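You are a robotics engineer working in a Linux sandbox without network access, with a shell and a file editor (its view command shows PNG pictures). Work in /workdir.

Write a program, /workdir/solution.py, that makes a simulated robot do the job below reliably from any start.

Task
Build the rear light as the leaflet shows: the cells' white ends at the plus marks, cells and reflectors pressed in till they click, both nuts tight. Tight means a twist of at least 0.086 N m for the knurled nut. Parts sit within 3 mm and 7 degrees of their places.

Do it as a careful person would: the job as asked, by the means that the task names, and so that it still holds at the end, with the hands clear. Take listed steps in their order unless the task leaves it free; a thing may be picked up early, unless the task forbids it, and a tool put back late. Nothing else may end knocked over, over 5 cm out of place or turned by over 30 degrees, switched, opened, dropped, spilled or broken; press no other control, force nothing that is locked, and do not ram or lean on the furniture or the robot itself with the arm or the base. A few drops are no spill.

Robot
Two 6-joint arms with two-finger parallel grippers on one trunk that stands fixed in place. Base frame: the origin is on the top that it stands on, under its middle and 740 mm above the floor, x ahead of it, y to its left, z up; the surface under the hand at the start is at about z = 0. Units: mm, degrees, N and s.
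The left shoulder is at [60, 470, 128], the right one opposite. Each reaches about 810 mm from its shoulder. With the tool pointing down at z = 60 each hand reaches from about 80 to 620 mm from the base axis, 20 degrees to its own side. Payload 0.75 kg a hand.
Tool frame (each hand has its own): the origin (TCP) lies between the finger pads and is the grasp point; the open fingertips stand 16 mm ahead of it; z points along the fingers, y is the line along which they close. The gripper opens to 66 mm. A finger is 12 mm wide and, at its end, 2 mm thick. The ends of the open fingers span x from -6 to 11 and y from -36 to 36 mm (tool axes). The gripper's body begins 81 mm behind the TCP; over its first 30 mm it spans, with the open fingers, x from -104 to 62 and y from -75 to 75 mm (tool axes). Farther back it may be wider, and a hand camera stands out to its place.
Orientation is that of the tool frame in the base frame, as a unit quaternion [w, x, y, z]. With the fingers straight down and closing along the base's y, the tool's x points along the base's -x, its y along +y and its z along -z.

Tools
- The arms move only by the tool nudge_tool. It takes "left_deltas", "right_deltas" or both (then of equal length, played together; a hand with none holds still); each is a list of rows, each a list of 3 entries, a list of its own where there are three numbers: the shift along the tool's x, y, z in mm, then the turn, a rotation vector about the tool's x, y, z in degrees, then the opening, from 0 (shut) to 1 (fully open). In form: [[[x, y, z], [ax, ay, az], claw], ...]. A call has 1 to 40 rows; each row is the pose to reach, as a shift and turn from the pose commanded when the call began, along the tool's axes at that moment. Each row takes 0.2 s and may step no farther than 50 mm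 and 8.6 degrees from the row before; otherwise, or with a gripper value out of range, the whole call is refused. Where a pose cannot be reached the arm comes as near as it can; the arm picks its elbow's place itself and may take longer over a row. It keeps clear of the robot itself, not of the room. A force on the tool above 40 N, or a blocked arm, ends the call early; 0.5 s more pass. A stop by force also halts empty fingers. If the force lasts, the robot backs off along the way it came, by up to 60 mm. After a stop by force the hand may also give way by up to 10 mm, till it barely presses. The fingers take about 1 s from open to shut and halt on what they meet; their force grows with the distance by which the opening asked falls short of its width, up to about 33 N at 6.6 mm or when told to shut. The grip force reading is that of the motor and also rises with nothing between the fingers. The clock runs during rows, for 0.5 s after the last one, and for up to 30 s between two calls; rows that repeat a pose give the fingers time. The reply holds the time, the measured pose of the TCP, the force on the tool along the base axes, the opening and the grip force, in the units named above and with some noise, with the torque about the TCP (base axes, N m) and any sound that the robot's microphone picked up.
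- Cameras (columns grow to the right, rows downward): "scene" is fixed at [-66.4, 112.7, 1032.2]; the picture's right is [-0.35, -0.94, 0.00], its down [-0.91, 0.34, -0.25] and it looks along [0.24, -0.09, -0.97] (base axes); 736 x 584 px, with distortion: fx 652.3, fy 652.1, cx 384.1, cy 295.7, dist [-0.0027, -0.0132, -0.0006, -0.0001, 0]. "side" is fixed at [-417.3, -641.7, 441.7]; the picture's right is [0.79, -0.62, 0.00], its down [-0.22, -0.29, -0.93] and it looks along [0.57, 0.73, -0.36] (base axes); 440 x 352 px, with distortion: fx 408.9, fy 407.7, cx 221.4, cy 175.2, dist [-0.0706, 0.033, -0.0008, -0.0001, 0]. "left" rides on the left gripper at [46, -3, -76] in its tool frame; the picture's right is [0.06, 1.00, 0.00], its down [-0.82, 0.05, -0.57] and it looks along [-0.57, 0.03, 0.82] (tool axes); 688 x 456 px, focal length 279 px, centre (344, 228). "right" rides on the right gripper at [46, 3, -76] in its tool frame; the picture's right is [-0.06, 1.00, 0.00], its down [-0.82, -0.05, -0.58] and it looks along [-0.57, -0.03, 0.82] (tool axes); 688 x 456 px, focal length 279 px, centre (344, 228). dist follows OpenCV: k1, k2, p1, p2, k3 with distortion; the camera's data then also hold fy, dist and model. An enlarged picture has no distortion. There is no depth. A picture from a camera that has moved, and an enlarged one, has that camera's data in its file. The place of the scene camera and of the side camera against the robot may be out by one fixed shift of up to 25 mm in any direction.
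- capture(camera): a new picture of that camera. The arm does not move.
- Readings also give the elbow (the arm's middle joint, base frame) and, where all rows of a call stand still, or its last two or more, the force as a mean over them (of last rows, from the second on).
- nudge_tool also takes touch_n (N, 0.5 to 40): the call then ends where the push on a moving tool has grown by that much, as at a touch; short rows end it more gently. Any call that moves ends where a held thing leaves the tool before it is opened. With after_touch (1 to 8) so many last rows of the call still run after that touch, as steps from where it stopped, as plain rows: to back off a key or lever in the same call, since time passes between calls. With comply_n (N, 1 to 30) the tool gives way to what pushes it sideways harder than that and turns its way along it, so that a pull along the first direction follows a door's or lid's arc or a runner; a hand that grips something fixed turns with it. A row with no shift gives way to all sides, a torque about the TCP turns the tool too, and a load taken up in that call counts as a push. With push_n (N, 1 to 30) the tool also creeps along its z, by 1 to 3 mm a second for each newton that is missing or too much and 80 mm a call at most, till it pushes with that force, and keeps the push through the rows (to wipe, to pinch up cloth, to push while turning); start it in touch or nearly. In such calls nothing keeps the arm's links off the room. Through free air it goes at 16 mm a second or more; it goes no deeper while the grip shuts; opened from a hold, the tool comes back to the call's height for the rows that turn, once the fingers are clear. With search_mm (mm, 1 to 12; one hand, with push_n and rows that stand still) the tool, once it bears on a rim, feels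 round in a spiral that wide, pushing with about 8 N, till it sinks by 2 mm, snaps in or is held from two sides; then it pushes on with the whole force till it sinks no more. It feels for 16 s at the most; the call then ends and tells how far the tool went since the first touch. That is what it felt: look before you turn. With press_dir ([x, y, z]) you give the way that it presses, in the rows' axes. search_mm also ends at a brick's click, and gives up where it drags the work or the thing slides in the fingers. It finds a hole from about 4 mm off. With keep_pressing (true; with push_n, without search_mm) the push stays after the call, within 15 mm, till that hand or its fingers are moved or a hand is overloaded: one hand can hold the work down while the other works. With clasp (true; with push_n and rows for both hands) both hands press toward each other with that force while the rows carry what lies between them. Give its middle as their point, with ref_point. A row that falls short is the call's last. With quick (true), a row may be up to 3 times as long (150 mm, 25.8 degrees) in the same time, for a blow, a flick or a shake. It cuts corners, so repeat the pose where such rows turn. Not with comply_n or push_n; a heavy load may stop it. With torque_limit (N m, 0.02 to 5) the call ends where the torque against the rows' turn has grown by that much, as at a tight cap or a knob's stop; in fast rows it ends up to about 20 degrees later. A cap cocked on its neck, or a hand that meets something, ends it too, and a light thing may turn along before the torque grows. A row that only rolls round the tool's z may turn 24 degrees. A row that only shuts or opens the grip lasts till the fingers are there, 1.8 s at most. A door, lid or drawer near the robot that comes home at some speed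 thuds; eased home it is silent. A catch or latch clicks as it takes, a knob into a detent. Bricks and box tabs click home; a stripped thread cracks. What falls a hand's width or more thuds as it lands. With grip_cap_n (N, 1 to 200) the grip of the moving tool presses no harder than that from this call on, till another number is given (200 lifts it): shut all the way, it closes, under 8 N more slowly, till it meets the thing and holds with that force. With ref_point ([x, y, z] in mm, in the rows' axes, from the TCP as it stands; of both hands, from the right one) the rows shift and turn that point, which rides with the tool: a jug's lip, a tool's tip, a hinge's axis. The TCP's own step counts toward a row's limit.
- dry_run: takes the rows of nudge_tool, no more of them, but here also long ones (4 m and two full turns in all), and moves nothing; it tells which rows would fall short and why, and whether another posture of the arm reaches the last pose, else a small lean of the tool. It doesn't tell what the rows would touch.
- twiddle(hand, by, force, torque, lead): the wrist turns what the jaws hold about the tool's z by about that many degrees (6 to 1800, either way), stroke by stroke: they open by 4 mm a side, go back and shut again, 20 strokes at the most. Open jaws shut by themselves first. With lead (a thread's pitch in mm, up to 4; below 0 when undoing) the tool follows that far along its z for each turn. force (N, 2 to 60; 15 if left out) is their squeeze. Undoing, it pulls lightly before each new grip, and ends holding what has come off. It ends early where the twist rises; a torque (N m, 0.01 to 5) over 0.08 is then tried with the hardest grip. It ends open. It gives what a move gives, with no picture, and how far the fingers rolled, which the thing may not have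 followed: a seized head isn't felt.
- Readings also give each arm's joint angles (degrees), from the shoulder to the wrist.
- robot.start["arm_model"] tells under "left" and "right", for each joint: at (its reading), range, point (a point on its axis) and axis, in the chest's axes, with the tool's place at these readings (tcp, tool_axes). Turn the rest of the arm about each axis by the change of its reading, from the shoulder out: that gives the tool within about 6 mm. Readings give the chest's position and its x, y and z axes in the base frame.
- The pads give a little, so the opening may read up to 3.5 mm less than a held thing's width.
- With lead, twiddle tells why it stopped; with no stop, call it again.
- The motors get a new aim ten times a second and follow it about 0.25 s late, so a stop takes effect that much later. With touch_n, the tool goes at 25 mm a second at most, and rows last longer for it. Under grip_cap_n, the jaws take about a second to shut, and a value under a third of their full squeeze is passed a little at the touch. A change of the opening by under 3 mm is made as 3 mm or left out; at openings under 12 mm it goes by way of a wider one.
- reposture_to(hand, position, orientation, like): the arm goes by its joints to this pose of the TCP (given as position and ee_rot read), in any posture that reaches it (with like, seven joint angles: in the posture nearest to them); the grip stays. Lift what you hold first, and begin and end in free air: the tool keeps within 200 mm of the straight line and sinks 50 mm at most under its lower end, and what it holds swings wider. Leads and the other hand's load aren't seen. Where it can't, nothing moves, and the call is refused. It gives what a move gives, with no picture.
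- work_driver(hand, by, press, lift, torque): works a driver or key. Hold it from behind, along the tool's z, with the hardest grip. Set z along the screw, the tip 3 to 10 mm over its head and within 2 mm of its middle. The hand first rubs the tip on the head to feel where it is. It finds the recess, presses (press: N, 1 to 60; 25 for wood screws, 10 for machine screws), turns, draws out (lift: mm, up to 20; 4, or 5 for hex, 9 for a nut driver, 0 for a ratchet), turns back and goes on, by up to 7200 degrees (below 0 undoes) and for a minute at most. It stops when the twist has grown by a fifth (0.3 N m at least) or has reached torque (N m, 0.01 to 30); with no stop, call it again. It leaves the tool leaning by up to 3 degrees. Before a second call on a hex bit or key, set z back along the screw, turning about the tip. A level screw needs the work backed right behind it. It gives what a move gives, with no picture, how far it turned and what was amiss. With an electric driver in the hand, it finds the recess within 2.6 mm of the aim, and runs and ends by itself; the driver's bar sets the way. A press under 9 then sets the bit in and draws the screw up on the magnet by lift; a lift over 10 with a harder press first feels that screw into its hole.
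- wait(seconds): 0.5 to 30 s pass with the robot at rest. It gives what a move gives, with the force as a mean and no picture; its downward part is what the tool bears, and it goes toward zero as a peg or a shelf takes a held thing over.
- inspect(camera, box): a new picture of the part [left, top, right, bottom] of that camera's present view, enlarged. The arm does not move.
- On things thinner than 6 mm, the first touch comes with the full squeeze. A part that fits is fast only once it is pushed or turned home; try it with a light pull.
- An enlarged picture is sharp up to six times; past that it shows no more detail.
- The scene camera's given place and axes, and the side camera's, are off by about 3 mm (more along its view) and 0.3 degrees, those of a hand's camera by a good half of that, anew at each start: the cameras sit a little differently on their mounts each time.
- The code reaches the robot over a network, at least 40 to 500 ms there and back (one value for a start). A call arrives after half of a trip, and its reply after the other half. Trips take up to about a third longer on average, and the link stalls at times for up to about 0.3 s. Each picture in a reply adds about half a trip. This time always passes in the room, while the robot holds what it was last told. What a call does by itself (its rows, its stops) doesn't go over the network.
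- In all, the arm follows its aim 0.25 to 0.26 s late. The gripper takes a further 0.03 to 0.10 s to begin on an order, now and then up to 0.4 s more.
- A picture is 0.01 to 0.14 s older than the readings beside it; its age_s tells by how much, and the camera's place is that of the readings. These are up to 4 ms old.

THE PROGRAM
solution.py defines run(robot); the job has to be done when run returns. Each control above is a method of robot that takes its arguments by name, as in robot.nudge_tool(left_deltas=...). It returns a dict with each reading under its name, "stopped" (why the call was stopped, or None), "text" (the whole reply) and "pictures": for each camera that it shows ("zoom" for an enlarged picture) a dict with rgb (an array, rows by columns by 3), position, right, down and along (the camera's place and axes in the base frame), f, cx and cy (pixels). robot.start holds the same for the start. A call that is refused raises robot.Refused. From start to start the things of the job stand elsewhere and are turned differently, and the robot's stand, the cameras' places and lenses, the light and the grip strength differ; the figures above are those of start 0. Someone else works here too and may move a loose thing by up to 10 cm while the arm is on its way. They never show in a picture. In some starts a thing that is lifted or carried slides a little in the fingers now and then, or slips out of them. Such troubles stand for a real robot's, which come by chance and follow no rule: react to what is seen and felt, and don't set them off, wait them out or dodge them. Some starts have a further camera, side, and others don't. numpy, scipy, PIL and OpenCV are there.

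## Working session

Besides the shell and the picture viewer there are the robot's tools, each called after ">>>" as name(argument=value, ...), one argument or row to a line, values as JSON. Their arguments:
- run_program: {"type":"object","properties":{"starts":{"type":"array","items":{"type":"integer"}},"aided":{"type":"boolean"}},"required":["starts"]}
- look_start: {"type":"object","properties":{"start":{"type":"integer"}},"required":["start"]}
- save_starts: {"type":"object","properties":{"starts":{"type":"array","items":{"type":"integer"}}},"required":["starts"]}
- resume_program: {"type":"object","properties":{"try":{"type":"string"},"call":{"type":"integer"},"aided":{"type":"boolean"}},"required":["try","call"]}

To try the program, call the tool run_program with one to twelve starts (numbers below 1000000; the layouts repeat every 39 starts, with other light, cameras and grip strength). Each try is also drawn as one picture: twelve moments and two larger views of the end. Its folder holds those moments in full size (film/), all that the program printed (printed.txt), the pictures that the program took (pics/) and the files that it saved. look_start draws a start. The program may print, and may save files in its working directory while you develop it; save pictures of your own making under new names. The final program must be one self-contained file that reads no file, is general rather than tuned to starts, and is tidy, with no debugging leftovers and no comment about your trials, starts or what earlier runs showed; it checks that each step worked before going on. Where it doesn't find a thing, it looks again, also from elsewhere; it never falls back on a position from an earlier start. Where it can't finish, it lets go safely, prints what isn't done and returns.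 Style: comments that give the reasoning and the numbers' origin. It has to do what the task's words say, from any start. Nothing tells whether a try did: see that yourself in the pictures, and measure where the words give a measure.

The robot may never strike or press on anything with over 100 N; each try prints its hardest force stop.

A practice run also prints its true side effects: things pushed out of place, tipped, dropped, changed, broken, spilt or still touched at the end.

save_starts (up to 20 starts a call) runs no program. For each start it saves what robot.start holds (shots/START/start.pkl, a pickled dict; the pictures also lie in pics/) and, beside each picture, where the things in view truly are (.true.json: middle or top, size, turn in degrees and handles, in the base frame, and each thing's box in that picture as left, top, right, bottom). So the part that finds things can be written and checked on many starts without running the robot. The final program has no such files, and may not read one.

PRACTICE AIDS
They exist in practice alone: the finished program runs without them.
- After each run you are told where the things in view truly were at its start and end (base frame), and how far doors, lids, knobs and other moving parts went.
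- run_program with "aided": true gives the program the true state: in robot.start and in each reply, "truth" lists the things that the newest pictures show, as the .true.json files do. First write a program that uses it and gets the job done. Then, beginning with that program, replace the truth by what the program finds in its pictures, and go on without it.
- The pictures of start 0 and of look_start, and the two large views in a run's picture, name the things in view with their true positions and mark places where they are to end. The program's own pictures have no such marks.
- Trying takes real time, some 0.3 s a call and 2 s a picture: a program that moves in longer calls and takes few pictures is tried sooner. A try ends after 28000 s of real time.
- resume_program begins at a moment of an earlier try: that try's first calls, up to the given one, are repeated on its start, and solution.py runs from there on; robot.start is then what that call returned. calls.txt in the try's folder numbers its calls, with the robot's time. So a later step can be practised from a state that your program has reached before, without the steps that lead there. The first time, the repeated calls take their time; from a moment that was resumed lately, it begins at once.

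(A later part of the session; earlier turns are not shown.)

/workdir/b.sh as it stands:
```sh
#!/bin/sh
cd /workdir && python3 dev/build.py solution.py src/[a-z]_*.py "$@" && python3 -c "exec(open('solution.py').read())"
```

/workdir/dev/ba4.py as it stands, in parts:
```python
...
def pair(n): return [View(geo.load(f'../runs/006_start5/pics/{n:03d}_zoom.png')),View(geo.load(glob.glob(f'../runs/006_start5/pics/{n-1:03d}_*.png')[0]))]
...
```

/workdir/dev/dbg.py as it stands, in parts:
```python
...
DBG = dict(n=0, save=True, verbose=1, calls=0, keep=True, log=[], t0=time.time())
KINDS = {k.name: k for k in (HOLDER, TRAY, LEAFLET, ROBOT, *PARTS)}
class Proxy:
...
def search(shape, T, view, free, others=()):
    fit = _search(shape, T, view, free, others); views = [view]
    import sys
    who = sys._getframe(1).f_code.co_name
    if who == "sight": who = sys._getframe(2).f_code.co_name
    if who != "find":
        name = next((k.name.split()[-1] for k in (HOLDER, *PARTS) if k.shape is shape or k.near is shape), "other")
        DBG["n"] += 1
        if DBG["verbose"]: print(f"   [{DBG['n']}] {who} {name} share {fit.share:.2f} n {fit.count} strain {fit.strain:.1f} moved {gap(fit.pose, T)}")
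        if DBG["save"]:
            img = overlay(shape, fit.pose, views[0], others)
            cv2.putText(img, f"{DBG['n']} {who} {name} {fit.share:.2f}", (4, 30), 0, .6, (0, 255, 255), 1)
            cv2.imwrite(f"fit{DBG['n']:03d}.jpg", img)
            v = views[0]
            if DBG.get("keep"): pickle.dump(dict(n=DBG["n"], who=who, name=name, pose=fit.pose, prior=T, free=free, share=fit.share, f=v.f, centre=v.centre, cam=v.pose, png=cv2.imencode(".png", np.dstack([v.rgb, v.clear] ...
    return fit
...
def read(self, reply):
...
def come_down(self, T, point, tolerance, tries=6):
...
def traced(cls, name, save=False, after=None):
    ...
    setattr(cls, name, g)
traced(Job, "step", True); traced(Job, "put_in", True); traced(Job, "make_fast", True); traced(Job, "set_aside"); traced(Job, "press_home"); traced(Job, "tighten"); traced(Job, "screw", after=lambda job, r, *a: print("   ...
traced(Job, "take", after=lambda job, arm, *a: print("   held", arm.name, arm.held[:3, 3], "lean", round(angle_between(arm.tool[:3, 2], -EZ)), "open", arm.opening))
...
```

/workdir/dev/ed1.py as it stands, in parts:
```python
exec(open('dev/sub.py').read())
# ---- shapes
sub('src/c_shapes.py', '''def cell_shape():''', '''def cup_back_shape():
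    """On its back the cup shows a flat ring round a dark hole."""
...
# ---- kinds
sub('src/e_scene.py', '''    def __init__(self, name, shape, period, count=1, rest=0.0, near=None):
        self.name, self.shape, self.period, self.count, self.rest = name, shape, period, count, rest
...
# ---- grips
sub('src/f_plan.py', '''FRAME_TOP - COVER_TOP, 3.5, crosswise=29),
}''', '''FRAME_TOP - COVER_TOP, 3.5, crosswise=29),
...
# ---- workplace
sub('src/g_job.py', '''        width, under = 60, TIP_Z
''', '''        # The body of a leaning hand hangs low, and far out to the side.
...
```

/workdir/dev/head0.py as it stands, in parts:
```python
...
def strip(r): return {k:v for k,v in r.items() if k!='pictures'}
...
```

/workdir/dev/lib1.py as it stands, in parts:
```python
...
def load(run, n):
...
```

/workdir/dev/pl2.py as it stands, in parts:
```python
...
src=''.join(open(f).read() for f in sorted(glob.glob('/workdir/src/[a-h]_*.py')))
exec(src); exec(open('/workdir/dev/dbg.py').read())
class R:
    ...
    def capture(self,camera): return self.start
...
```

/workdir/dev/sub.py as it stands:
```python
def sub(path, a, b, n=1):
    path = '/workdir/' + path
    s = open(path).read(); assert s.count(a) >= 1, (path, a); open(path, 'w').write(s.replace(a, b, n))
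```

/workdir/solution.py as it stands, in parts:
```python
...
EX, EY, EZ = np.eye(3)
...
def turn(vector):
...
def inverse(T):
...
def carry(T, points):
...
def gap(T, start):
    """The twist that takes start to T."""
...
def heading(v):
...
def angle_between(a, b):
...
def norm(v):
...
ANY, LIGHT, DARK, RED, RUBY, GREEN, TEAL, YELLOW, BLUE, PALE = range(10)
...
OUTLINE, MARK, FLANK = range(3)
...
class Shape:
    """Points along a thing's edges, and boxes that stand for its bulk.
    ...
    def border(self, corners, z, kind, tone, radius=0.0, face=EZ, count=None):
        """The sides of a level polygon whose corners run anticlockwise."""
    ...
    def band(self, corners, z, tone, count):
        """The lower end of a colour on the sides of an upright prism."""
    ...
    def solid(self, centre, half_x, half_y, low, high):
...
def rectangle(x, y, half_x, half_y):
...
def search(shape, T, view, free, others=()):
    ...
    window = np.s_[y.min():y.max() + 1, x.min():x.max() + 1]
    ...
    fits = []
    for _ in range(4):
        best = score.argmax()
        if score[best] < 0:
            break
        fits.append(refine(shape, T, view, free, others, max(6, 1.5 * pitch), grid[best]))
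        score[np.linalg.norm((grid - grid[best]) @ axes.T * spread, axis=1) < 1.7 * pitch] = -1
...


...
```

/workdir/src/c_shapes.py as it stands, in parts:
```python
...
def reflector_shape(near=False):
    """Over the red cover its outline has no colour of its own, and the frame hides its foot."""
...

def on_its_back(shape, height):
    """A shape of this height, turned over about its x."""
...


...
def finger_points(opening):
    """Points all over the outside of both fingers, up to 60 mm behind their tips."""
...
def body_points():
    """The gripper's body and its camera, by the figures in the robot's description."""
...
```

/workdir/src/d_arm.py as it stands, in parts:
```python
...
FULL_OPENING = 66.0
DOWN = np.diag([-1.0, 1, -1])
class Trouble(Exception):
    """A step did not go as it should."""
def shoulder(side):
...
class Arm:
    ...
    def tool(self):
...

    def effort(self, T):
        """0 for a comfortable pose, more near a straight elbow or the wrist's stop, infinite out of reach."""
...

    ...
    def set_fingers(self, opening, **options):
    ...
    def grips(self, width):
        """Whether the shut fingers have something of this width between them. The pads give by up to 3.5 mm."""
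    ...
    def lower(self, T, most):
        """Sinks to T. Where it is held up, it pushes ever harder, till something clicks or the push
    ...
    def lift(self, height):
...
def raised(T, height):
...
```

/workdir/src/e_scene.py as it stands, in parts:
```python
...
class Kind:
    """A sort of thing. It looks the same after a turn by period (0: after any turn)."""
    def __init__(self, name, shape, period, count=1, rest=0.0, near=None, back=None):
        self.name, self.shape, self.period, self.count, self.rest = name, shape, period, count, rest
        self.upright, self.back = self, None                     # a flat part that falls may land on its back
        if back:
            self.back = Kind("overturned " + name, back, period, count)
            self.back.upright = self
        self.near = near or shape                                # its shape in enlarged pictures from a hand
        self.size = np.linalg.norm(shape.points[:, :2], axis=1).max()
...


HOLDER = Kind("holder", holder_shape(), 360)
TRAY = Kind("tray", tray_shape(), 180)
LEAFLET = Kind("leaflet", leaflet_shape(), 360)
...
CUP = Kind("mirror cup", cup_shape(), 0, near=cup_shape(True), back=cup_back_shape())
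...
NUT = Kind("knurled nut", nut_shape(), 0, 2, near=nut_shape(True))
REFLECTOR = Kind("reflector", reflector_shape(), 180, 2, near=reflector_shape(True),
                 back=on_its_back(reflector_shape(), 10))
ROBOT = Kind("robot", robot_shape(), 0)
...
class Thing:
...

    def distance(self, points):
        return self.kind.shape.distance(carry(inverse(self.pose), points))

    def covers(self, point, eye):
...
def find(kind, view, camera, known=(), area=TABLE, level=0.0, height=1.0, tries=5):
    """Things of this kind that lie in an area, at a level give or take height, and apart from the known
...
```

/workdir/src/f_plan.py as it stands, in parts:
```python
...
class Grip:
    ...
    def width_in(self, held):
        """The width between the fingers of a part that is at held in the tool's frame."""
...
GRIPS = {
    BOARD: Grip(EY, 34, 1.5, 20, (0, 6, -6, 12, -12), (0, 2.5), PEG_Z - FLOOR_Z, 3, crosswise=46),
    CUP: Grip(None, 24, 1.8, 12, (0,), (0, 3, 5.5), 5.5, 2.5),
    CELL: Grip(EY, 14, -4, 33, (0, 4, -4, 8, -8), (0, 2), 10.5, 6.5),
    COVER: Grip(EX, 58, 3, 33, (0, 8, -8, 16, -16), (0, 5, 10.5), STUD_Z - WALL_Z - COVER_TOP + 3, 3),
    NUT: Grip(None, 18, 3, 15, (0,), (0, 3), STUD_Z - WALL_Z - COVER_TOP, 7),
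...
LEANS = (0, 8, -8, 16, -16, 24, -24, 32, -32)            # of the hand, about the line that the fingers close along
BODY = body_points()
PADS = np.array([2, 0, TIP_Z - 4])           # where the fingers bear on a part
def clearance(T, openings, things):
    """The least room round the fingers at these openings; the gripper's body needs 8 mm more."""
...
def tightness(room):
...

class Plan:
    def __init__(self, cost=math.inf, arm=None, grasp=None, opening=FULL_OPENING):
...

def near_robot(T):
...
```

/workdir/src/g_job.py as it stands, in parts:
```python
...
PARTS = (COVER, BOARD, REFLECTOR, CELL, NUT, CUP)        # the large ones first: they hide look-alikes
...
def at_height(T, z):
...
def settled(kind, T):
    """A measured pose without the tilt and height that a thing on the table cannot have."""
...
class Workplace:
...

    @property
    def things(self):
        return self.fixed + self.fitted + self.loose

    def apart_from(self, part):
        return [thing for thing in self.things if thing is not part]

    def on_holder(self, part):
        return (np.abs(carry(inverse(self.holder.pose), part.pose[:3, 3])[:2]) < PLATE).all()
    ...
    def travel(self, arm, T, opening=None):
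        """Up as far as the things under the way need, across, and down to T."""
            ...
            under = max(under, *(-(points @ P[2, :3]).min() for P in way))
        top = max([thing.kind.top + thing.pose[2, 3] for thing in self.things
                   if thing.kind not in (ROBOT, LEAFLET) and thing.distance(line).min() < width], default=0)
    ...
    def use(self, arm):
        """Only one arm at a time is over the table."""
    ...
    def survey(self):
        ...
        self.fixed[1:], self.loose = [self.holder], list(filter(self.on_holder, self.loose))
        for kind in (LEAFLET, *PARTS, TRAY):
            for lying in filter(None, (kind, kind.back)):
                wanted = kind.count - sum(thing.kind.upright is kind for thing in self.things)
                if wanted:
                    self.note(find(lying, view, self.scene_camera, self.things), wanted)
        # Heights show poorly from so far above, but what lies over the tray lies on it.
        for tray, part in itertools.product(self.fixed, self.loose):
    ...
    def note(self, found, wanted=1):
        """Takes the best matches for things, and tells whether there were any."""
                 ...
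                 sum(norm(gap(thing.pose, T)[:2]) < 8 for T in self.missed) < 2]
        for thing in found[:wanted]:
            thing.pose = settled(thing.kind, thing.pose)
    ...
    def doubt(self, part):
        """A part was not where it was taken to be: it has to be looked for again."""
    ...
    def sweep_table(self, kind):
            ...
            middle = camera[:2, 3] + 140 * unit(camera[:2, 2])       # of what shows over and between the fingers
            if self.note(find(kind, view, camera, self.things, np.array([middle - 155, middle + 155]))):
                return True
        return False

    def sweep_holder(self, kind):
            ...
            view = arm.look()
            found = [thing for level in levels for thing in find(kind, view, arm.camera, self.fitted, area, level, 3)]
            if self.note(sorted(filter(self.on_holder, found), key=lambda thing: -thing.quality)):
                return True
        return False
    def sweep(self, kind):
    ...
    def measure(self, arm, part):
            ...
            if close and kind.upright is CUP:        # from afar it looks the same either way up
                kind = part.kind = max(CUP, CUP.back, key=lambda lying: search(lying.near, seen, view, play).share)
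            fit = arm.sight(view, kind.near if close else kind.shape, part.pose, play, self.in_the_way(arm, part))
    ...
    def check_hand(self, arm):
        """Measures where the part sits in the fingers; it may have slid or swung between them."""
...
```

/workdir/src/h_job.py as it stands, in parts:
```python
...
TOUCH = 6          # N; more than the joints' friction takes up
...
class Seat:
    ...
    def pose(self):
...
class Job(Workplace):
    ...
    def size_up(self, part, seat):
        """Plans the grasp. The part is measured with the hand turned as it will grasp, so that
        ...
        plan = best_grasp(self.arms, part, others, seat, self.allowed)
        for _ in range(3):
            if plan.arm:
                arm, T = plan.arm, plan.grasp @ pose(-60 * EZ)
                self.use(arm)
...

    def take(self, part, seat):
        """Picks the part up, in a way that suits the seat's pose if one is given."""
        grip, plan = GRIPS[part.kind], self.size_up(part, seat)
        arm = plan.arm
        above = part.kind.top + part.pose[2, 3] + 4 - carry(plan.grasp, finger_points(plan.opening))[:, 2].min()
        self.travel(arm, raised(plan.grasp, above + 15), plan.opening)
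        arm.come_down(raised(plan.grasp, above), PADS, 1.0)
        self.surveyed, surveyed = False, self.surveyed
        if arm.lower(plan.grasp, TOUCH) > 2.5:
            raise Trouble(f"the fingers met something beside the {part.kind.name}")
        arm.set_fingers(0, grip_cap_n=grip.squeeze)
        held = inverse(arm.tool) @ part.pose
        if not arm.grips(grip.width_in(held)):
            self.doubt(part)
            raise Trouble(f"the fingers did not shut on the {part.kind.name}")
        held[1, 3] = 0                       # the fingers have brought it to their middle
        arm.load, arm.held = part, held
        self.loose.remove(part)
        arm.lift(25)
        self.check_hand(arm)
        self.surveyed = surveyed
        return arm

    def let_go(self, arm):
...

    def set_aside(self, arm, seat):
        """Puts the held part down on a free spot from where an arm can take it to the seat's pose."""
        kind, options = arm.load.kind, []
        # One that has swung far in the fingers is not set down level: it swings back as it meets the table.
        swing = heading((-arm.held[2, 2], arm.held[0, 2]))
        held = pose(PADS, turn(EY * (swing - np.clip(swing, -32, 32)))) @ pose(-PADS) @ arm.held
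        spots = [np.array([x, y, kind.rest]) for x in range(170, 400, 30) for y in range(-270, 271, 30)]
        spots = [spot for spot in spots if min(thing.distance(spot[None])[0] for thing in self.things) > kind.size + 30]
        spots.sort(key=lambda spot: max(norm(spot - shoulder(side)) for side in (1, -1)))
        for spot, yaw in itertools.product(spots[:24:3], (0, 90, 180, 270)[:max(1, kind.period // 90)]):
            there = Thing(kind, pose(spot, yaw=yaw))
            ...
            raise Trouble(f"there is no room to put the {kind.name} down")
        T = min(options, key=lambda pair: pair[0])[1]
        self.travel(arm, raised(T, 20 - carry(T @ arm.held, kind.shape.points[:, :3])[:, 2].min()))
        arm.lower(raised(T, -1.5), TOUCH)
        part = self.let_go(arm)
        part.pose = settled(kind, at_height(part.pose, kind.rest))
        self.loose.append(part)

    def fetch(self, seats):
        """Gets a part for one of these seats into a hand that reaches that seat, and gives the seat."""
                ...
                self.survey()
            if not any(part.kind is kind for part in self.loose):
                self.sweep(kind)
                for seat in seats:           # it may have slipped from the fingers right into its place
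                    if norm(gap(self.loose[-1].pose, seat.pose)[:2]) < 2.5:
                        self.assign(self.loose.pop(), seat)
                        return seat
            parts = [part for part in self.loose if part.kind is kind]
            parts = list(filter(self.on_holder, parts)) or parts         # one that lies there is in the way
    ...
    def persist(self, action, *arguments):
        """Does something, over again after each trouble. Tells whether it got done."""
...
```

View /workdir/dev/a.png

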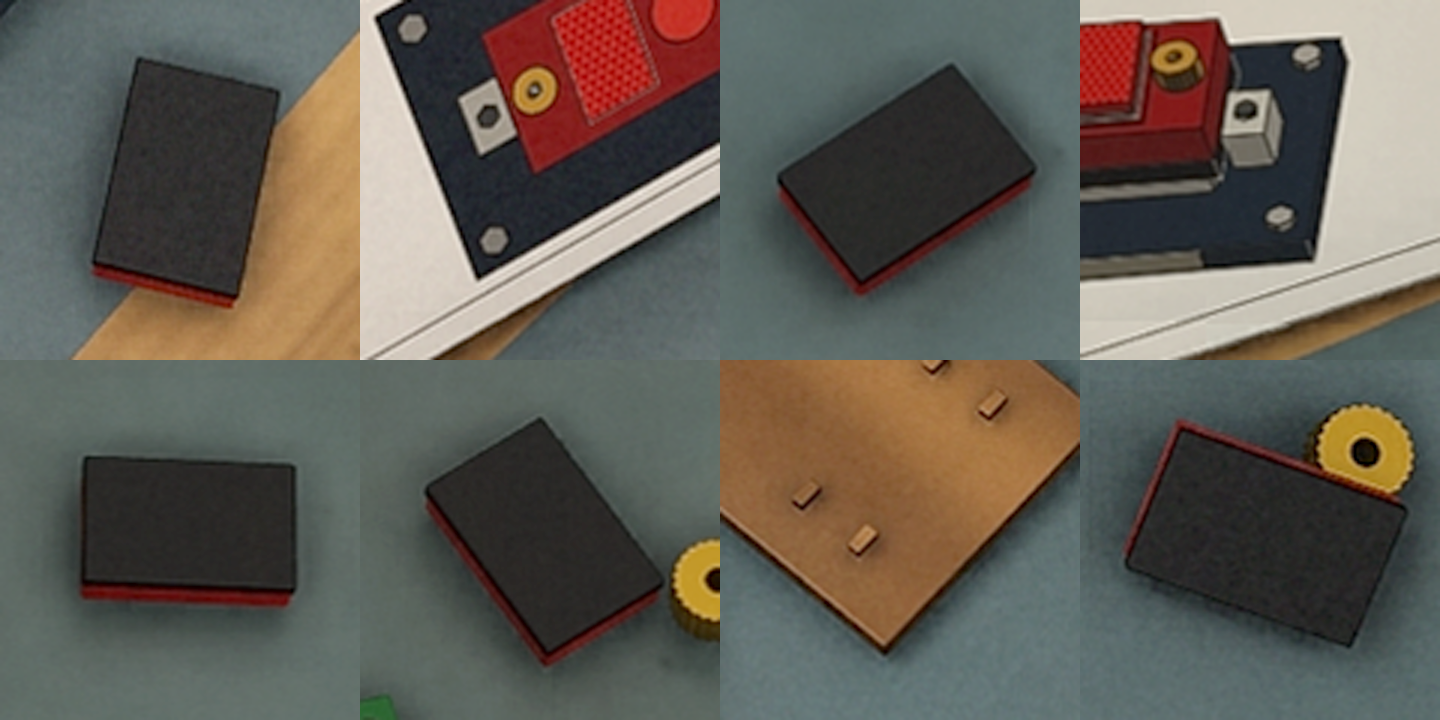

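```bash
cd /workdir && cat > dev/ed2.py <<'EOF'
exec(open('dev/sub.py').read())
sub('src/c_shapes.py', '''def on_its_back(shape, height):''', '''def reflector_back_shape():
    """On its back the reflector is black, over a red strip."""
    shape = Shape()
    shape.border(rectangle(0, 0, 22, 14.5), 10, OUTLINE, DARK, 0.5, count=20)
    shape.band(rectangle(0, 0, 21.8, 14.3), 6, TEAL, 16)
    shape.border(rectangle(0, 0, 21.66, 14.17), 0, OUTLINE, DARK, 0.8, -EZ, count=20)
    shape.solid((0, 0), 21.6, 14.1, 0, 10)
    return shape


def on_its_back(shape, height):''')
sub('src/e_scene.py', '''near=reflector_shape(True),
                 back=on_its_back(reflector_shape(), 10))''', '''near=reflector_shape(True), back=reflector_back_shape())''')
sub('src/g_job.py', '''        for kind in (LEAFLET, *PARTS, TRAY):
            for lying in filter(None, (kind, kind.back)):
                wanted = kind.count - sum(thing.kind.upright is kind for thing in self.things)
                if wanted:
                    self.note(find(lying, view, self.scene_camera, self.things), wanted)
''', '''        for kind in (LEAFLET, *PARTS, TRAY, *(kind.back for kind in PARTS if kind.back)):
            wanted = kind.count - sum(thing.kind.upright is kind.upright for thing in self.things)
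            if wanted:
                self.note(find(kind, view, self.scene_camera, self.things), wanted)
''')
sub('src/g_job.py', '''            if self.note(find(kind, view, camera, self.things, np.array([middle - 155, middle + 155]))):
                return True
''', '''            area = np.array([middle - 155, middle + 155])
            if self.note([thing for lying in kind.ways for thing in find(lying, view, camera, self.things, area)]):
                return True
''')
sub('src/g_job.py', '''            found = [thing for level in levels for thing in find(kind, view, arm.camera, self.fitted, area, level, 3)]
            if self.note(sorted(filter(self.on_holder, found), key=lambda thing: -thing.quality)):
''', '''            found = [thing for lying, level in itertools.product(kind.ways, levels)
                     for thing in find(lying, view, arm.camera, self.fitted, area, level, 3)]
            if self.note(filter(self.on_holder, found)):
''')
sub('src/g_job.py', '''        for thing in found[:wanted]:''', '''        for thing in sorted(found, key=lambda thing: -thing.quality)[:wanted]:''')
sub('src/g_job.py', '''key=lambda lying: search(lying.near''', '''key=lambda lying: search(lying.near''')
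sub('src/g_job.py', "max(CUP, CUP.back, key", "max(CUP.ways, key")
sub('src/e_scene.py', '''        self.upright, self.back = self, None                     # a flat part that falls may land on its back
        if back:
            self.back = Kind("overturned " + name, back, period, count)
            self.back.upright = self
''', '''        self.upright, self.back, self.ways = self, None, [self]
        if back:                                                 # a flat part that falls may land on its back
            self.back = Kind("overturned " + name, back, period, count)
            self.back.upright = self
            self.ways.append(self.back)
''')
# ---- job
sub('src/h_job.py', '''    def take(self, part, seat):
        """Picks the part up, in a way that suits the seat's pose if one is given."""
        grip, plan = GRIPS[part.kind], self.size_up(part, seat)
        arm = plan.arm
        above = part.kind.top + part.pose[2, 3] + 4 - carry(plan.grasp, finger_points(plan.opening))[:, 2].min()
        self.travel(arm, raised(plan.grasp, above + 15), plan.opening)
        arm.come_down(raised(plan.grasp, above), PADS, 1.0)
        self.surveyed, surveyed = False, self.surveyed
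        if arm.lower(plan.grasp, TOUCH) > 2.5:
            raise Trouble(f"the fingers met something beside the {part.kind.name}")
        arm.set_fingers(0, grip_cap_n=grip.squeeze)
        held = inverse(arm.tool) @ part.pose
        if not arm.grips(grip.width_in(held)):
            self.doubt(part)
            raise Trouble(f"the fingers did not shut on the {part.kind.name}")
        held[1, 3] = 0                       # the fingers have brought it to their middle
        arm.load, arm.held = part, held
        self.loose.remove(part)
        arm.lift(25)
        self.check_hand(arm)
        self.surveyed = surveyed
        return arm
''', '''    def pick_up(self, part, plan):
        grip, arm = GRIPS[part.kind], plan.arm
        above = part.top + 4 - carry(plan.grasp, finger_points(plan.opening))[:, 2].min()
        self.travel(arm, raised(plan.grasp, above + 15), plan.opening)
        arm.come_down(raised(plan.grasp, above), PADS, 1.0)
        self.surveyed = False                # from here on a mishap may move things
        if arm.lower(plan.grasp, TOUCH) > 2.5:
            raise Trouble(f"the fingers met something beside the {part.kind.name}")
        arm.set_fingers(0, grip_cap_n=grip.squeeze)
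        held = inverse(arm.tool) @ part.pose
        if not arm.grips(grip.width_in(held)):
            self.doubt(part)
            raise Trouble(f"the fingers did not shut on the {part.kind.name}")
        held[1, 3] = 0                       # the fingers have brought it to their middle
        arm.load, arm.held = part, held
        self.loose.remove(part)
        arm.lift(25)

    def take(self, part, seat):
        """Picks the part up, in a way that suits the seat's pose if one is given."""
        plan, surveyed = self.size_up(part, seat), self.surveyed
        self.pick_up(part, plan)
        self.check_hand(plan.arm)
        self.surveyed = surveyed
        return plan.arm
''')
sub('src/h_job.py', '''    def set_aside(self, arm, seat):
        """Puts the held part down on a free spot from where an arm can take it to the seat's pose."""
        kind, options = arm.load.kind, []
        # One that has swung far in the fingers is not set down level: it swings back as it meets the table.
        swing = heading((-arm.held[2, 2], arm.held[0, 2]))
        held = pose(PADS, turn(EY * (swing - np.clip(swing, -32, 32)))) @ pose(-PADS) @ arm.held
        spots = [np.array([x, y, kind.rest]) for x in range(170, 400, 30) for y in range(-270, 271, 30)]
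        spots = [spot for spot in spots if min(thing.distance(spot[None])[0] for thing in self.things) > kind.size + 30]
        spots.sort(key=lambda spot: max(norm(spot - shoulder(side)) for side in (1, -1)))
''', '''    def put_down(self, arm, T):
        """Sets the held part on the table, with the tool placed and turned as T but for its height."""
        T = raised(T, -carry(T @ arm.held, arm.load.kind.shape.points[:, :3])[:, 2].min())
        self.travel(arm, raised(T, 20))
        arm.lower(raised(T, -1.5), TOUCH)
        self.loose.append(self.let_go(arm))
        return self.loose[-1]

    def free_spots(self, kind):
        spots = [np.array([x, y, kind.rest]) for x in range(170, 400, 30) for y in range(-270, 271, 30)]
        return [spot for spot in spots if min(thing.distance(spot[None])[0] for thing in self.things) > kind.size + 30]

    def set_aside(self, arm, seat):
        """Puts the held part down on a free spot from where an arm can take it to the seat's pose."""
        kind, options = arm.load.kind, []
        # One that has swung far in the fingers is not set down level: it swings back as it meets the table.
        held = pose(PADS, turn(EY * (arm.swing - np.clip(arm.swing, -32, 32)))) @ pose(-PADS) @ arm.held
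        spots = sorted(self.free_spots(kind), key=lambda spot: max(norm(spot - shoulder(side)) for side in (1, -1)))
''')
sub('src/h_job.py', '''        T = min(options, key=lambda pair: pair[0])[1]
        self.travel(arm, raised(T, 20 - carry(T @ arm.held, kind.shape.points[:, :3])[:, 2].min()))
        arm.lower(raised(T, -1.5), TOUCH)
        part = self.let_go(arm)
        part.pose = settled(kind, at_height(part.pose, kind.rest))
        self.loose.append(part)
''', '''        part = self.put_down(arm, min(options, key=lambda pair: pair[0])[1])
        part.pose = settled(kind, at_height(part.pose, kind.rest))

    def turn_over(self, arm):
        """Rolls the held part from its back onto its edge and from there onto its foot. For each quarter turn
        the hand takes it leaning one way and sets it down leaning the other; the last degrees it tips by itself."""
        part, middle = arm.load, arm.load.kind.shape.boxes[0][0]
        F = turning_place(arm, self.free_spots(part.kind), self.things)
        while True:
            roll = 180 if arm.swing > 90 else 90 if arm.swing > BACKSWING - 6 else 0
            self.put_down(arm, leaning(F, max(arm.swing - roll, FORESWING)))
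            if roll == 180:
                break
            # Off the part's middle, so that the fingertips stay 1.5 mm over the table when it lies flat.
            pads = pose(carry(part.pose, middle), F[:3, :3]) @ pose((1.5, 0, 1.7))
            opening = min(GRIPS[part.kind].width_in(arm.held) + 16, FULL_OPENING)
            self.pick_up(part, Plan(0, arm, leaning(pads, BACKSWING), opening))
        self.loose.remove(part)              # the next look at the table tells how it has come to lie
''')
sub('src/h_job.py', '''        for _ in range(3):
            if arm and arm.load:
                seat = min(''', '''        for _ in range(4):
            if arm and arm.load and arm.load.kind is kind.back:
                self.turn_over(arm)
            elif arm and arm.load:
                seat = min(''')
sub('src/h_job.py', '''            if not any(part.kind is kind for part in self.loose):
                self.sweep(kind)
                for seat in seats:           # it may have slipped from the fingers right into its place
                    if norm(gap(self.loose[-1].pose, seat.pose)[:2]) < 2.5:''', '''            if not any(part.kind in kind.ways for part in self.loose):
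                self.sweep(kind)
                for seat in seats:           # it may have slipped from the fingers right into its place
                    if self.loose[-1].kind is kind and norm(gap(self.loose[-1].pose, seat.pose)[:2]) < 2.5:''')
sub('src/h_job.py', "parts = [part for part in self.loose if part.kind is kind]", "parts = [part for part in self.loose if part.kind in kind.ways]")
sub('src/e_scene.py', '''    def distance(self, points):
        return self.kind.shape.distance(carry(inverse(self.pose), points))
''', '''    @property
    def top(self):
        return max(carry(self.pose, centre)[2] + np.abs(self.pose[2, :3]) @ half
                   for centre, half in self.kind.shape.boxes)

    def distance(self, points):
        return self.kind.shape.distance(carry(inverse(self.pose), points))
''')
sub('src/g_job.py', "top = max([thing.kind.top + thing.pose[2, 3] for thing", "top = max([thing.top for thing")
sub('src/d_arm.py', '''    def effort(self, T):''', '''    @property
    def swing(self):
        """The lean of the hand, about the line that the fingers close along, at which the load is level."""
        return heading((-self.held[2, 2], self.held[0, 2]))

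    def effort(self, T):''')
sub('src/f_plan.py', '''class Plan:''', '''def leaning(F, lean):
    """The tool's pose with its pads at the level frame F, closing along that frame's y."""
    return F @ pose(R=DOWN @ turn(EY * lean)) @ pose(-PADS)


def turning_place(arm, spots, things):
    """A level frame on the table about which the hand has room to swing from side to side."""
    options = []
    for spot, yaw in itertools.product(spots, (60, 90, 120, -60, -90, -120)):       # not toward mast or leaflet
        F = pose(spot + 8 * EZ, yaw=yaw)
        ends = [leaning(F, lean) for lean in (BACKSWING, 0, FORESWING)]
        cost = sum(arm.effort(T) + arm.effort(raised(T, 70)) for T in ends) + 0.01 * norm(spot - arm.tool[:3, 3])
        if cost < math.inf and not near_robot(F):
            options.append((cost + sum(10 - clearance(T, [FULL_OPENING], things) + tightness(clearance(T, [FULL_OPENING], things)) for T in ends), F))
    cost, F = min(options, key=lambda pair: pair[0], default=(math.inf, None))
    if cost == math.inf:
        raise Trouble("there is no room to turn a part over")
    return F


class Plan:''')
sub('src/f_plan.py', '''BODY = body_points()''', '''BACKSWING, FORESWING = 36, -46           # the most that leaves its body and its camera 12 mm over the table
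BODY = body_points()''')
sub('dev/dbg.py', "KINDS = {k.name: k for k in (HOLDER, TRAY, LEAFLET, ROBOT, *PARTS)}", "KINDS = {w.name: w for k in (HOLDER, TRAY, LEAFLET, ROBOT, *PARTS) for w in k.ways}")
sub('dev/dbg.py', "for k in (HOLDER, *PARTS) if k.shape", "for k in KINDS.values() if k.shape")
sub('dev/dbg.py', '''traced(Job, "set_aside");''', '''traced(Job, "set_aside"); traced(Job, "turn_over"); traced(Job, "pick_up", after=lambda job, r, part, plan: print("   swing", round(plan.arm.swing), "open", plan.arm.opening)); traced(Job, "put_down", after=lambda job, r, arm, T: print("   down", r.pose[:3, 3], "tilt", round(angle_between(r.pose[:3, 2], EZ))));''')
EOF
python3 dev/ed2.py && ./b.sh && python3 - <<'EOF'
exec(open('solution.py').read())
# sign check of swing against lean
for lean in (36, -20):
    T = leaning(pose((0, 0, 7)), lean); held = inverse(T) @ pose()
    print(lean, heading((-held[2, 2], held[0, 2])))
# which way the part rolls, and where the pads end up over its foot
T = leaning(pose((1.5, 0, 6.7)), 36); held = inverse(T)
P = leaning(pose(), -46) @ held; print("up after one stroke", P[:3, 2].round(2))
P = pose((0,0,14.5)) @ pose(R=P[:3,:3]) @ pose((0,0,-5))
held = inverse(leaning(pose((1.5, 0, 16.2)), 36)) @ P
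print("swing", heading((-held[2, 2], held[0, 2])), "pads in part", carry(inverse(held), PADS).round(1), "tips z max", carry(inverse(held), finger_points(44))[:, 2].max())
EOF
```

```text
36 36.0
-20 -20.0
up after one stroke [-0.99  0.    0.14]
swing 118.00000000000001 pads in part [1.9 0.  3.8] tips z max 11.368237773246342
```

```bash
cd /workdir && python3 - <<'EOF'
exec(open('dev/sub.py').read())
sub('src/f_plan.py', '''            options.append((cost + sum(10 - clearance(T, [FULL_OPENING], things) + tightness(clearance(T, [FULL_OPENING], things)) for T in ends), F))
''', '''            room = min(clearance(T, [FULL_OPENING], things) for T in ends)
            options.append((cost + tightness(room) - room, F))
''')
sub('src/h_job.py', "pose((1.5, 0, 1.7))", "pose((2.5, 0, 1.7))")
EOF
cat > dev/x_right.py <<'EOF'
DBG["verbose"] = 1
def build(self):
    for kind in DBG.get("kinds", (CUP, REFLECTOR)):
        carrier = self.holder
        seat = Seat(kind, self.holder, (0, 0, 70))
        for _ in range(kind.count):
            def go():
                self.fetch([seat])
                arm = self.busy
                self.set_aside(arm, None)
                self.fixed_up = getattr(self, "fixed_up", []) + [self.loose[-1]]
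                self.fitted.append(self.loose.pop())
            print("PERSIST", self.persist(go))
    self.use(None); r = self.robot.capture(camera="scene")
Job.build = build
Job.report = lambda self: None
EOF
./b.sh dev/dbg.py dev/x_right.py
```

```text
(no output)
```

>>> resume_program(
  try="051_start102",
  call=235,
)

```text
start 102: the program ran to its end; ended at 1223 s after 399 calls; force stops 0; side effects: none; picture: runs/054_start102/film.png
truly, at the start (base frame, mm): diode board middle [247.0, -88.0, 7.0], turned 165.0 degrees; mirror cup middle [266.0, 411.0, 5.0], turned 145.0 degrees; light cover middle [393.0, -203.0, 11.0], turned 69.0 degrees; battery cell middle [134.0, 213.0, 7.0], turned -101.0 degrees; prism reflector middle [216.0, -171.0, 5.0], turned 176.0 degrees; knurled nut middle [128.0, -68.0, 6.0], turned -72.0 degrees; battery cell middle [176.0, 143.0, 7.0], turned -100.0 degrees; prism reflector middle [195.0, -263.0, 5.0], turned 3.0 degrees; knurled nut middle [128.0, -145.0, 6.0], turned -35.0 degrees; rear light leaflet middle [527.0, 139.0, 133.0], turned -85.0 degrees
truly, at the end (base frame, mm): diode board middle [253.0, -98.0, 7.0], turned -123.0 degrees; mirror cup middle [203.0, 236.0, 5.0], turned -20.0 degrees; light cover middle [393.0, -203.0, 11.0], turned 69.0 degrees; battery cell middle [134.0, 213.0, 7.0], turned -101.0 degrees; prism reflector middle [174.0, -273.0, 5.0], turned 89.0 degrees; knurled nut middle [248.0, 292.0, 6.0], turned -41.0 degrees; battery cell middle [176.0, 143.0, 7.0], turned -100.0 degrees; prism reflector middle [176.0, -124.0, 5.0], turned -89.0 degrees; knurled nut middle [230.0, -187.0, 6.0], turned 170.0 degrees; scrap tray middle [215.0, 950.0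, 15.0], turned -90.0 degrees; carrier clip box middle [660.0, 550.0, 55.0], turned -88.0 degrees; rusty sprocket middle [350.0, 970.0, 6.0], turned -80.0 degrees
l 345 t 1130.3 real 500
   come_down True calls 5 miss [0.87 0.32 0.42]
      lower d 6.0 push 0: tips [   3.25 -297.37    8.55] tilt [ 0.21 -7.83] yaw 90.3 F [2.4 0.6 4.4] open 53.9
      lower d 3.2 push 0: tips [   3.83 -297.07    5.05] tilt [-0.02 -7.91] yaw 90.2 F [1.1 0.1 5.9] open 53.9
trouble: the fingers did not shut on the reflector
== recover  | call 355 t 1143.9 real 506
== survey  | call 358 t 1148.3 real 508
    [('holder', [256.0, 63.0, 0.0], 1.0), ('leaflet', [428.0, 134.0, 0.0], 0.81), ('tray', [316.0, 283.0, 0.0], 0.87), ('mirror c', [199.0, 240.0, 0.0], 0.9), ('reflecto', [171.0, -120.0, 0.0], 0.87), ('cover', [389.0, -200.0, 0.0], 0.77), ('diode bo', [249.0, -95.0, 0.0], 0.8), ('reflecto', [161.0, -218.0, 0.0], 0.91), ('cell', [130.0, 216.0, 7.0], 0.92), ('cell', [172.0, 145.0, 7.0], 0.9), ('knurled ', [245.0, 295.0, 0.0], 0.9), ('knurled ', [226.0, -183.0, 0.0], 0.88)]
== take reflector[ 161. -218.] | call 370 t 1158.2 real 529
   [34] measure reflector share 1.00 n 100 strain 0.3 moved [ 0.57  0.41  0.38  0.11  0.04 -0.05]
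   [35] measure reflector share 0.94 n 83 strain 0.5 moved [0.24 0.12 0.41 0.16 0.07 0.09]
== pick_up reflector[ 161. -218.] | call 373 t 1179.6 real 539
   come_down True calls 4 miss [ 0.66 -0.4   0.39]
      lower d 6.0 push 0: tips [ -94.93 -278.8     9.02] tilt [-0.53 -8.17] yaw 88.4 F [0.2 2.4 6.3] open 53.6
      lower d 3.6 push 0: tips [ -95.01 -278.62    5.37] tilt [-0.53 -8.18] yaw 88.6 F [0.9 1.7 5.5] open 53.6
   swing -8 open 42.8
   [36] check_hand reflector share 1.00 n 60 strain 0.6 moved [ 0.07 -0.11 -0.69  1.06 -0.03  0.18]
   held right [ 2.51  0.1  19.77] lean 8 open 42.8
== set_aside right | call 384 t 1194.5 real 547
== put_down right | call 384 t 1194.5 real 548
      lower d 6.0 push 0: part [ -87.49 -332.64   13.32] tilt [0.44 0.03] yaw 0.0 F [0.  0.2 5.9] open 42.8
      lower d 6.0 push 0: part [ -87.38 -332.83    7.69] tilt [0.42 0.  ] yaw -0.1 F [1.2 1.2 6.3] open 42.8
      lower d 6.0 push 0: part [ -87.44 -333.12    2.23] tilt [ 0.36 -0.05] yaw -0.1 F [1.4 1.5 6.2] open 42.8
      lower d 4.2 push 0: part [ -86.63 -331.89    0.78] tilt [ 0.25 -0.23] yaw -0.0 F [-2.2 -3.3 21.6] open 42.8
      lower d 0.0 push 3: part [ -86.57 -331.98    0.75] tilt [ 0.16 -0.17] yaw -0.4 F [0.4 0.2 6.3] open 42.8
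      lower d 0.0 push 6: part [ -86.54 -332.      0.75] tilt [ 0.13 -0.14] yaw -0.4 F [-1.1  0.   9.8] open 42.8
   down [ 169.65 -268.96    0.75] tilt 0
PERSIST True
END calls 399 real 566
```

```bash
cd /workdir && grep -v "lower d\|come_down\|\[('holder" runs/054_start102/printed.txt | cut -c1-130 | head -120
```

```text
== survey  | call 6 t 500.6 real 10
== take mirror cup[265. 317.] | call 16 t 500.6 real 31
== calibrate left | call 16 t 500.6 real 32
   [1] find_mount other share 0.94 n 109 strain 0.9 moved [-0.28 -0.33  1.03 -0.06 -0.03  0.07]
   [2] sight_holder holder share 0.91 n 395 strain 2.3 moved [-1.81 16.97 13.79 -5.25 -0.05  3.45]
   [3] sight_holder holder share 0.93 n 319 strain 1.8 moved [ 0.97 -1.06  0.26  0.32 -0.35 -0.03]
   [4] sight_holder holder share 0.92 n 384 strain 2.2 moved [-0.82 -1.08  0.05  0.51 -0.04 -0.04]
   [5] sight_holder holder share 0.96 n 374 strain 0.8 moved [ 0.06 -0.16  0.36 -0.   -0.01 -0.  ]
   [6] sight_holder holder share 0.92 n 340 strain 0.8 moved [-0.29 -0.   -0.18 -0.03  0.04  0.04]
   [7] measure cup share 0.97 n 68 strain 0.7 moved [ 0.01 -1.55 -0.12  0.05 -0.02 -0.  ]
   [8] <lambda> cup share 0.53 n 67 strain 2.1 moved [ 0.12 -0.4   1.44  0.23  0.02  0.01]
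   [9] <lambda> cup share 0.98 n 123 strain 2.3 moved [ 0.12 -0.47  1.54  0.24  0.02  0.01]
   [10] measure cup share 0.99 n 125 strain 1.6 moved [ 0.12 -0.6   1.92  0.11 -0.03 -0.01]
== pick_up overturned mirror cup[265. 317.] | call 32 t 560.0 real 66
   swing 0 open 22.9
   [11] check_hand cup share 0.78 n 81 strain 0.7 moved [ 0.05 -0.13  1.04  0.41  0.1   0.07]
   held left [ 1.52  0.08 17.7 ] lean 0 open 22.9
== turn_over left | call 41 t 573.0 real 74
== put_down left | call 41 t 573.0 real 75
   down [201.18 240.46  -1.03] tilt 1
== pick_up overturned mirror cup[201. 240.] | call 51 t 591.9 real 89
   swing 36 open 22.9
== put_down left | call 63 t 611.5 real 100
   down [196.72 236.06  10.68] tilt 81
== pick_up overturned mirror cup[197. 236.] | call 73 t 630.9 real 115
   swing 118 open 23.2
== put_down left | call 86 t 653.8 real 129
   down [198.62 240.77  10.9 ] tilt 162
== survey  | call 98 t 675.3 real 145
== take mirror cup[199. 242.] | call 111 t 689.0 real 171
   [12] measure cup share 0.70 n 50 strain 0.6 moved [ 1.11 -0.25  0.42  0.04 -0.   -0.01]
   [13] <lambda> cup share 0.97 n 123 strain 1.2 moved [-0.13 -0.43  0.7   0.13  0.03  0.02]
   [14] <lambda> cup share 0.65 n 82 strain 1.4 moved [-0.14 -0.48  0.82  0.14 -0.02 -0.02]
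   [15] measure cup share 0.97 n 123 strain 0.9 moved [-0.27 -0.32  0.82  0.05  0.02  0.01]
== pick_up mirror cup[199. 243.] | call 114 t 711.2 real 181
   swing 0 open 23.2
   [16] check_hand cup share 0.97 n 87 strain 0.6 moved [ 0.17 -0.42  0.31  0.21  0.22  0.16]
   held left [ 2.28  0.16 17.06] lean 1 open 23.2
== set_aside left | call 123 t 724.4 real 190
== put_down left | call 123 t 724.4 real 192
   down [198.92 239.51  -1.35] tilt 0
PERSIST True
== take overturned reflector[ 250. -265.] | call 135 t 741.6 real 206
== calibrate right | call 137 t 751.0 real 211
   [17] find_mount other share 0.96 n 111 strain 2.2 moved [ 2.33 -1.88 -1.64 -0.06  0.07 -0.02]
   [18] sight_holder holder share 0.95 n 415 strain 1.7 moved [-7.76  3.69 -1.15  0.79  1.63 -3.38]
   [19] sight_holder holder share 0.95 n 319 strain 0.9 moved [-0.5  -0.29  0.07  0.13 -0.12 -0.07]
   [20] sight_holder holder share 0.94 n 374 strain 1.1 moved [ 0.49 -0.5  -0.3   0.11  0.18  0.08]
   [21] sight_holder holder share 0.97 n 368 strain 0.6 moved [-0.02 -0.19  0.08 -0.09  0.03 -0.  ]
   [22] sight_holder holder share 0.98 n 322 strain 0.4 moved [ 0.11 -0.09 -0.05  0.04  0.02 -0.  ]
   [23] measure reflector share 1.00 n 76 strain 0.3 moved [-0.71 -0.64 -0.74  0.05  0.14 -0.2 ]
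   [24] measure reflector share 0.76 n 58 strain 0.2 moved [ 0.2   0.1   0.31 -0.03 -0.01 -0.04]
== pick_up overturned reflector[ 250. -265.] | call 156 t 794.5 real 238
   swing -8 open 42.8
   [25] check_hand reflector share 1.00 n 46 strain 0.3 moved [ 0.01 -0.33  0.27  0.25 -0.09 -0.03]
   held right [ 3.    0.02 18.11] lean 8 open 42.8
== turn_over right | call 166 t 808.6 real 246
== put_down right | call 166 t 808.6 real 247
   down [ 260.6  -269.61   -0.34] tilt 0
== pick_up overturned reflector[ 261. -270.] | call 178 t 830.8 real 265
   swing 36 open 42.8
== put_down right | call 188 t 847.8 real 274
   down [ 260.69 -264.78   12.33] tilt 82
== pick_up overturned reflector[ 261. -265.] | call 198 t 866.4 real 290
   swing 118 open 42.8
== put_down right | call 209 t 887.6 real 303
   down [ 261.19 -268.55   11.39] tilt 164
== survey  | call 220 t 907.6 real 320
== take reflector[ 261. -269.] | call 233 t 921.1 real 346
   [26] measure reflector share 1.00 n 100 strain 1.5 moved [ 0.01 -1.09  1.17  0.08  0.14 -0.2 ]
   [27] measure reflector share 0.98 n 86 strain 1.4 moved [ 0.21 -0.7   1.24  0.12 -0.09  0.01]
== pick_up reflector[ 261. -269.] | call 236 t 943.1 real 356
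   swing -8 open 41.9
   [28] check_hand reflector share 1.00 n 58 strain 0.5 moved [ 0.06 -0.17 -0.4   0.92 -0.32  0.02]
   held right [ 3.68  0.09 20.09] lean 8 open 41.9
== set_aside right | call 247 t 958.6 real 364
== put_down right | call 247 t 958.6 real 365
   down [ 171.26 -119.65    0.39] tilt 0
PERSIST True
== take overturned reflector[ 259. -169.] | call 259 t 977.5 real 382
   [29] measure reflector share 1.00 n 76 strain 0.7 moved [ 0.05  0.09 -0.77  0.06  0.14 -0.17]
   [30] measure reflector share 0.76 n 58 strain 0.8 moved [ 0.31  1.69  0.86  0.03 -0.01  0.03]
== pick_up overturned reflector[ 259. -167.] | call 264 t 983.2 real 388
   swing -8 open 42.8
   [31] check_hand reflector share 1.00 n 46 strain 0.7 moved [-0.04 -0.8  -0.59  0.16 -0.2   0.24]
   held right [ 3.34  0.02 17.84] lean 8 open 42.8
== turn_over right | call 273 t 997.1 real 396
== put_down right | call 273 t 997.1 real 397
   down [ 261.68 -240.3     0.1 ] tilt 1
== pick_up overturned reflector[ 262. -240.] | call 285 t 1014.4 real 411
   swing 36 open 42.8
== put_down right | call 294 t 1030.6 real 421
   down [ 260.19 -233.32   13.52] tilt 82
== pick_up overturned reflector[ 260. -233.] | call 307 t 1054.3 real 440
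   swing 118 open 42.8
== put_down right | call 319 t 1076.9 real 451
   down [ 259.79 -237.93   12.09] tilt 164
== survey  | call 329 t 1096.4 real 466
== take reflector[ 260. -238.] | call 342 t 1109.9 real 490
   [32] measure reflector share 1.00 n 100 strain 1.1 moved [ 0.08 -0.63  0.82  0.06  0.1  -0.17]
   [33] measure reflector share 0.95 n 84 strain 1.6 moved [ 0.23 -0.68  1.32  0.03 -0.09 -0.06]
== pick_up reflector[ 259. -237.] | call 345 t 1130.3 real 500
trouble: the fingers did not shut on the reflector
== recover  | call 355 t 1143.9 real 506
== survey  | call 358 t 1148.3 real 508
== take reflector[ 161. -218.] | call 370 t 1158.2 real 529
   [34] measure reflector share 1.00 n 100 strain 0.3 moved [ 0.57  0.41  0.38  0.11  0.04 -0.05]
   [35] measure reflector share 0.94 n 83 strain 0.5 moved [0.24 0.12 0.41 0.16 0.07 0.09]
== pick_up reflector[ 161. -218.] | call 373 t 1179.6 real 539
   swing -8 open 42.8
   [36] check_hand reflector share 1.00 n 60 strain 0.6 moved [ 0.07 -0.11 -0.69  1.06 -0.03  0.18]
   held right [ 2.51  0.1  19.77] lean 8 open 42.8
== set_aside right | call 384 t 1194.5 real 547
== put_down right | call 384 t 1194.5 real 548
   down [ 169.65 -268.96    0.75] tilt 0
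PERSIST True
END calls 399 real 566
```

View /workdir/runs/054_start102/film.png

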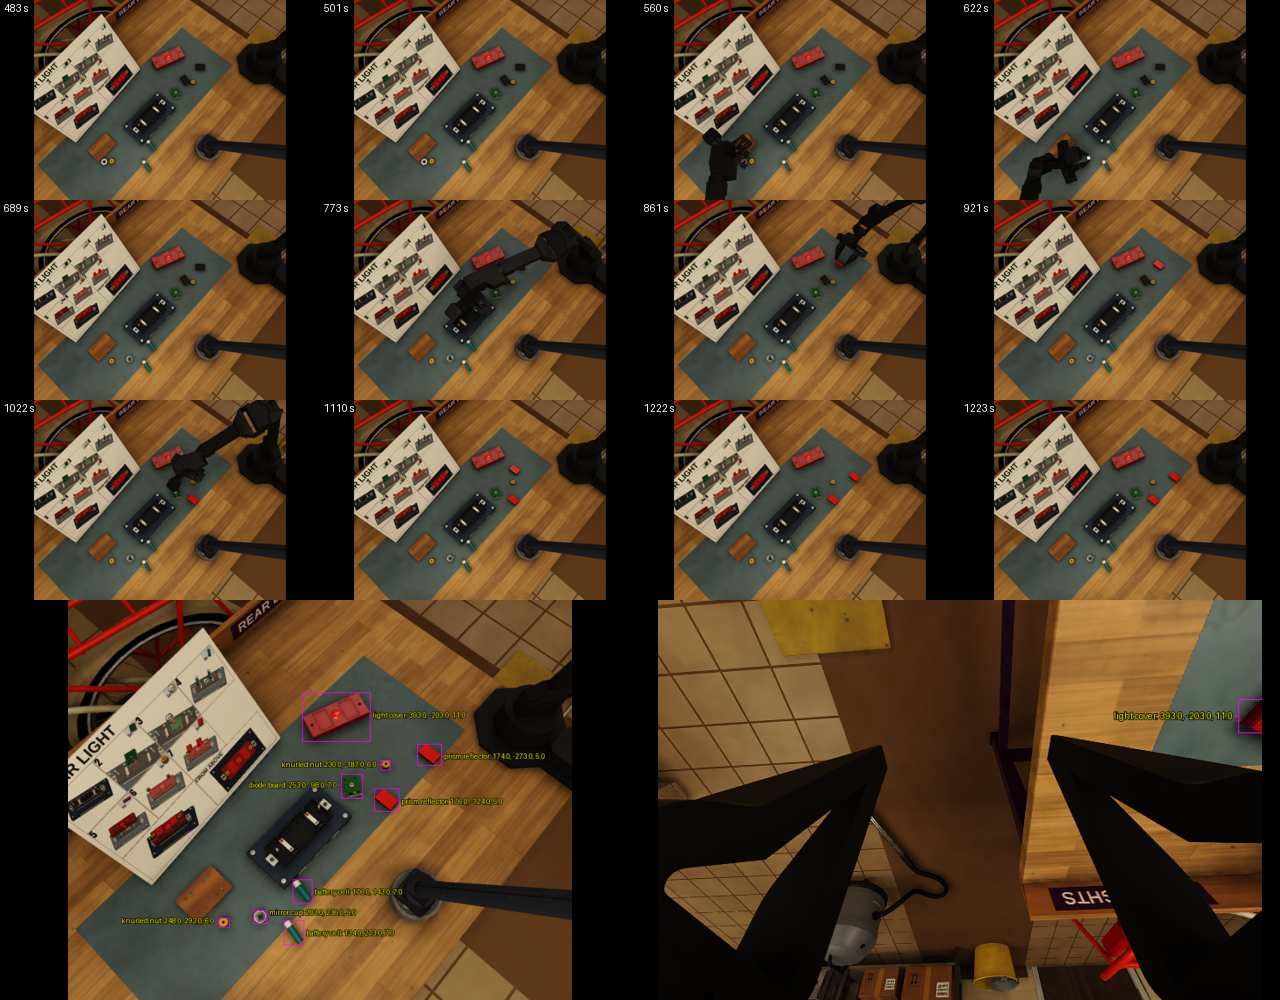

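```bash
cd /workdir && python3 dev/mo.py dev/a.png 2 0.9 runs/054_start102/fit0{24,30,25,11}.jpg
```

```text
(no output)
```

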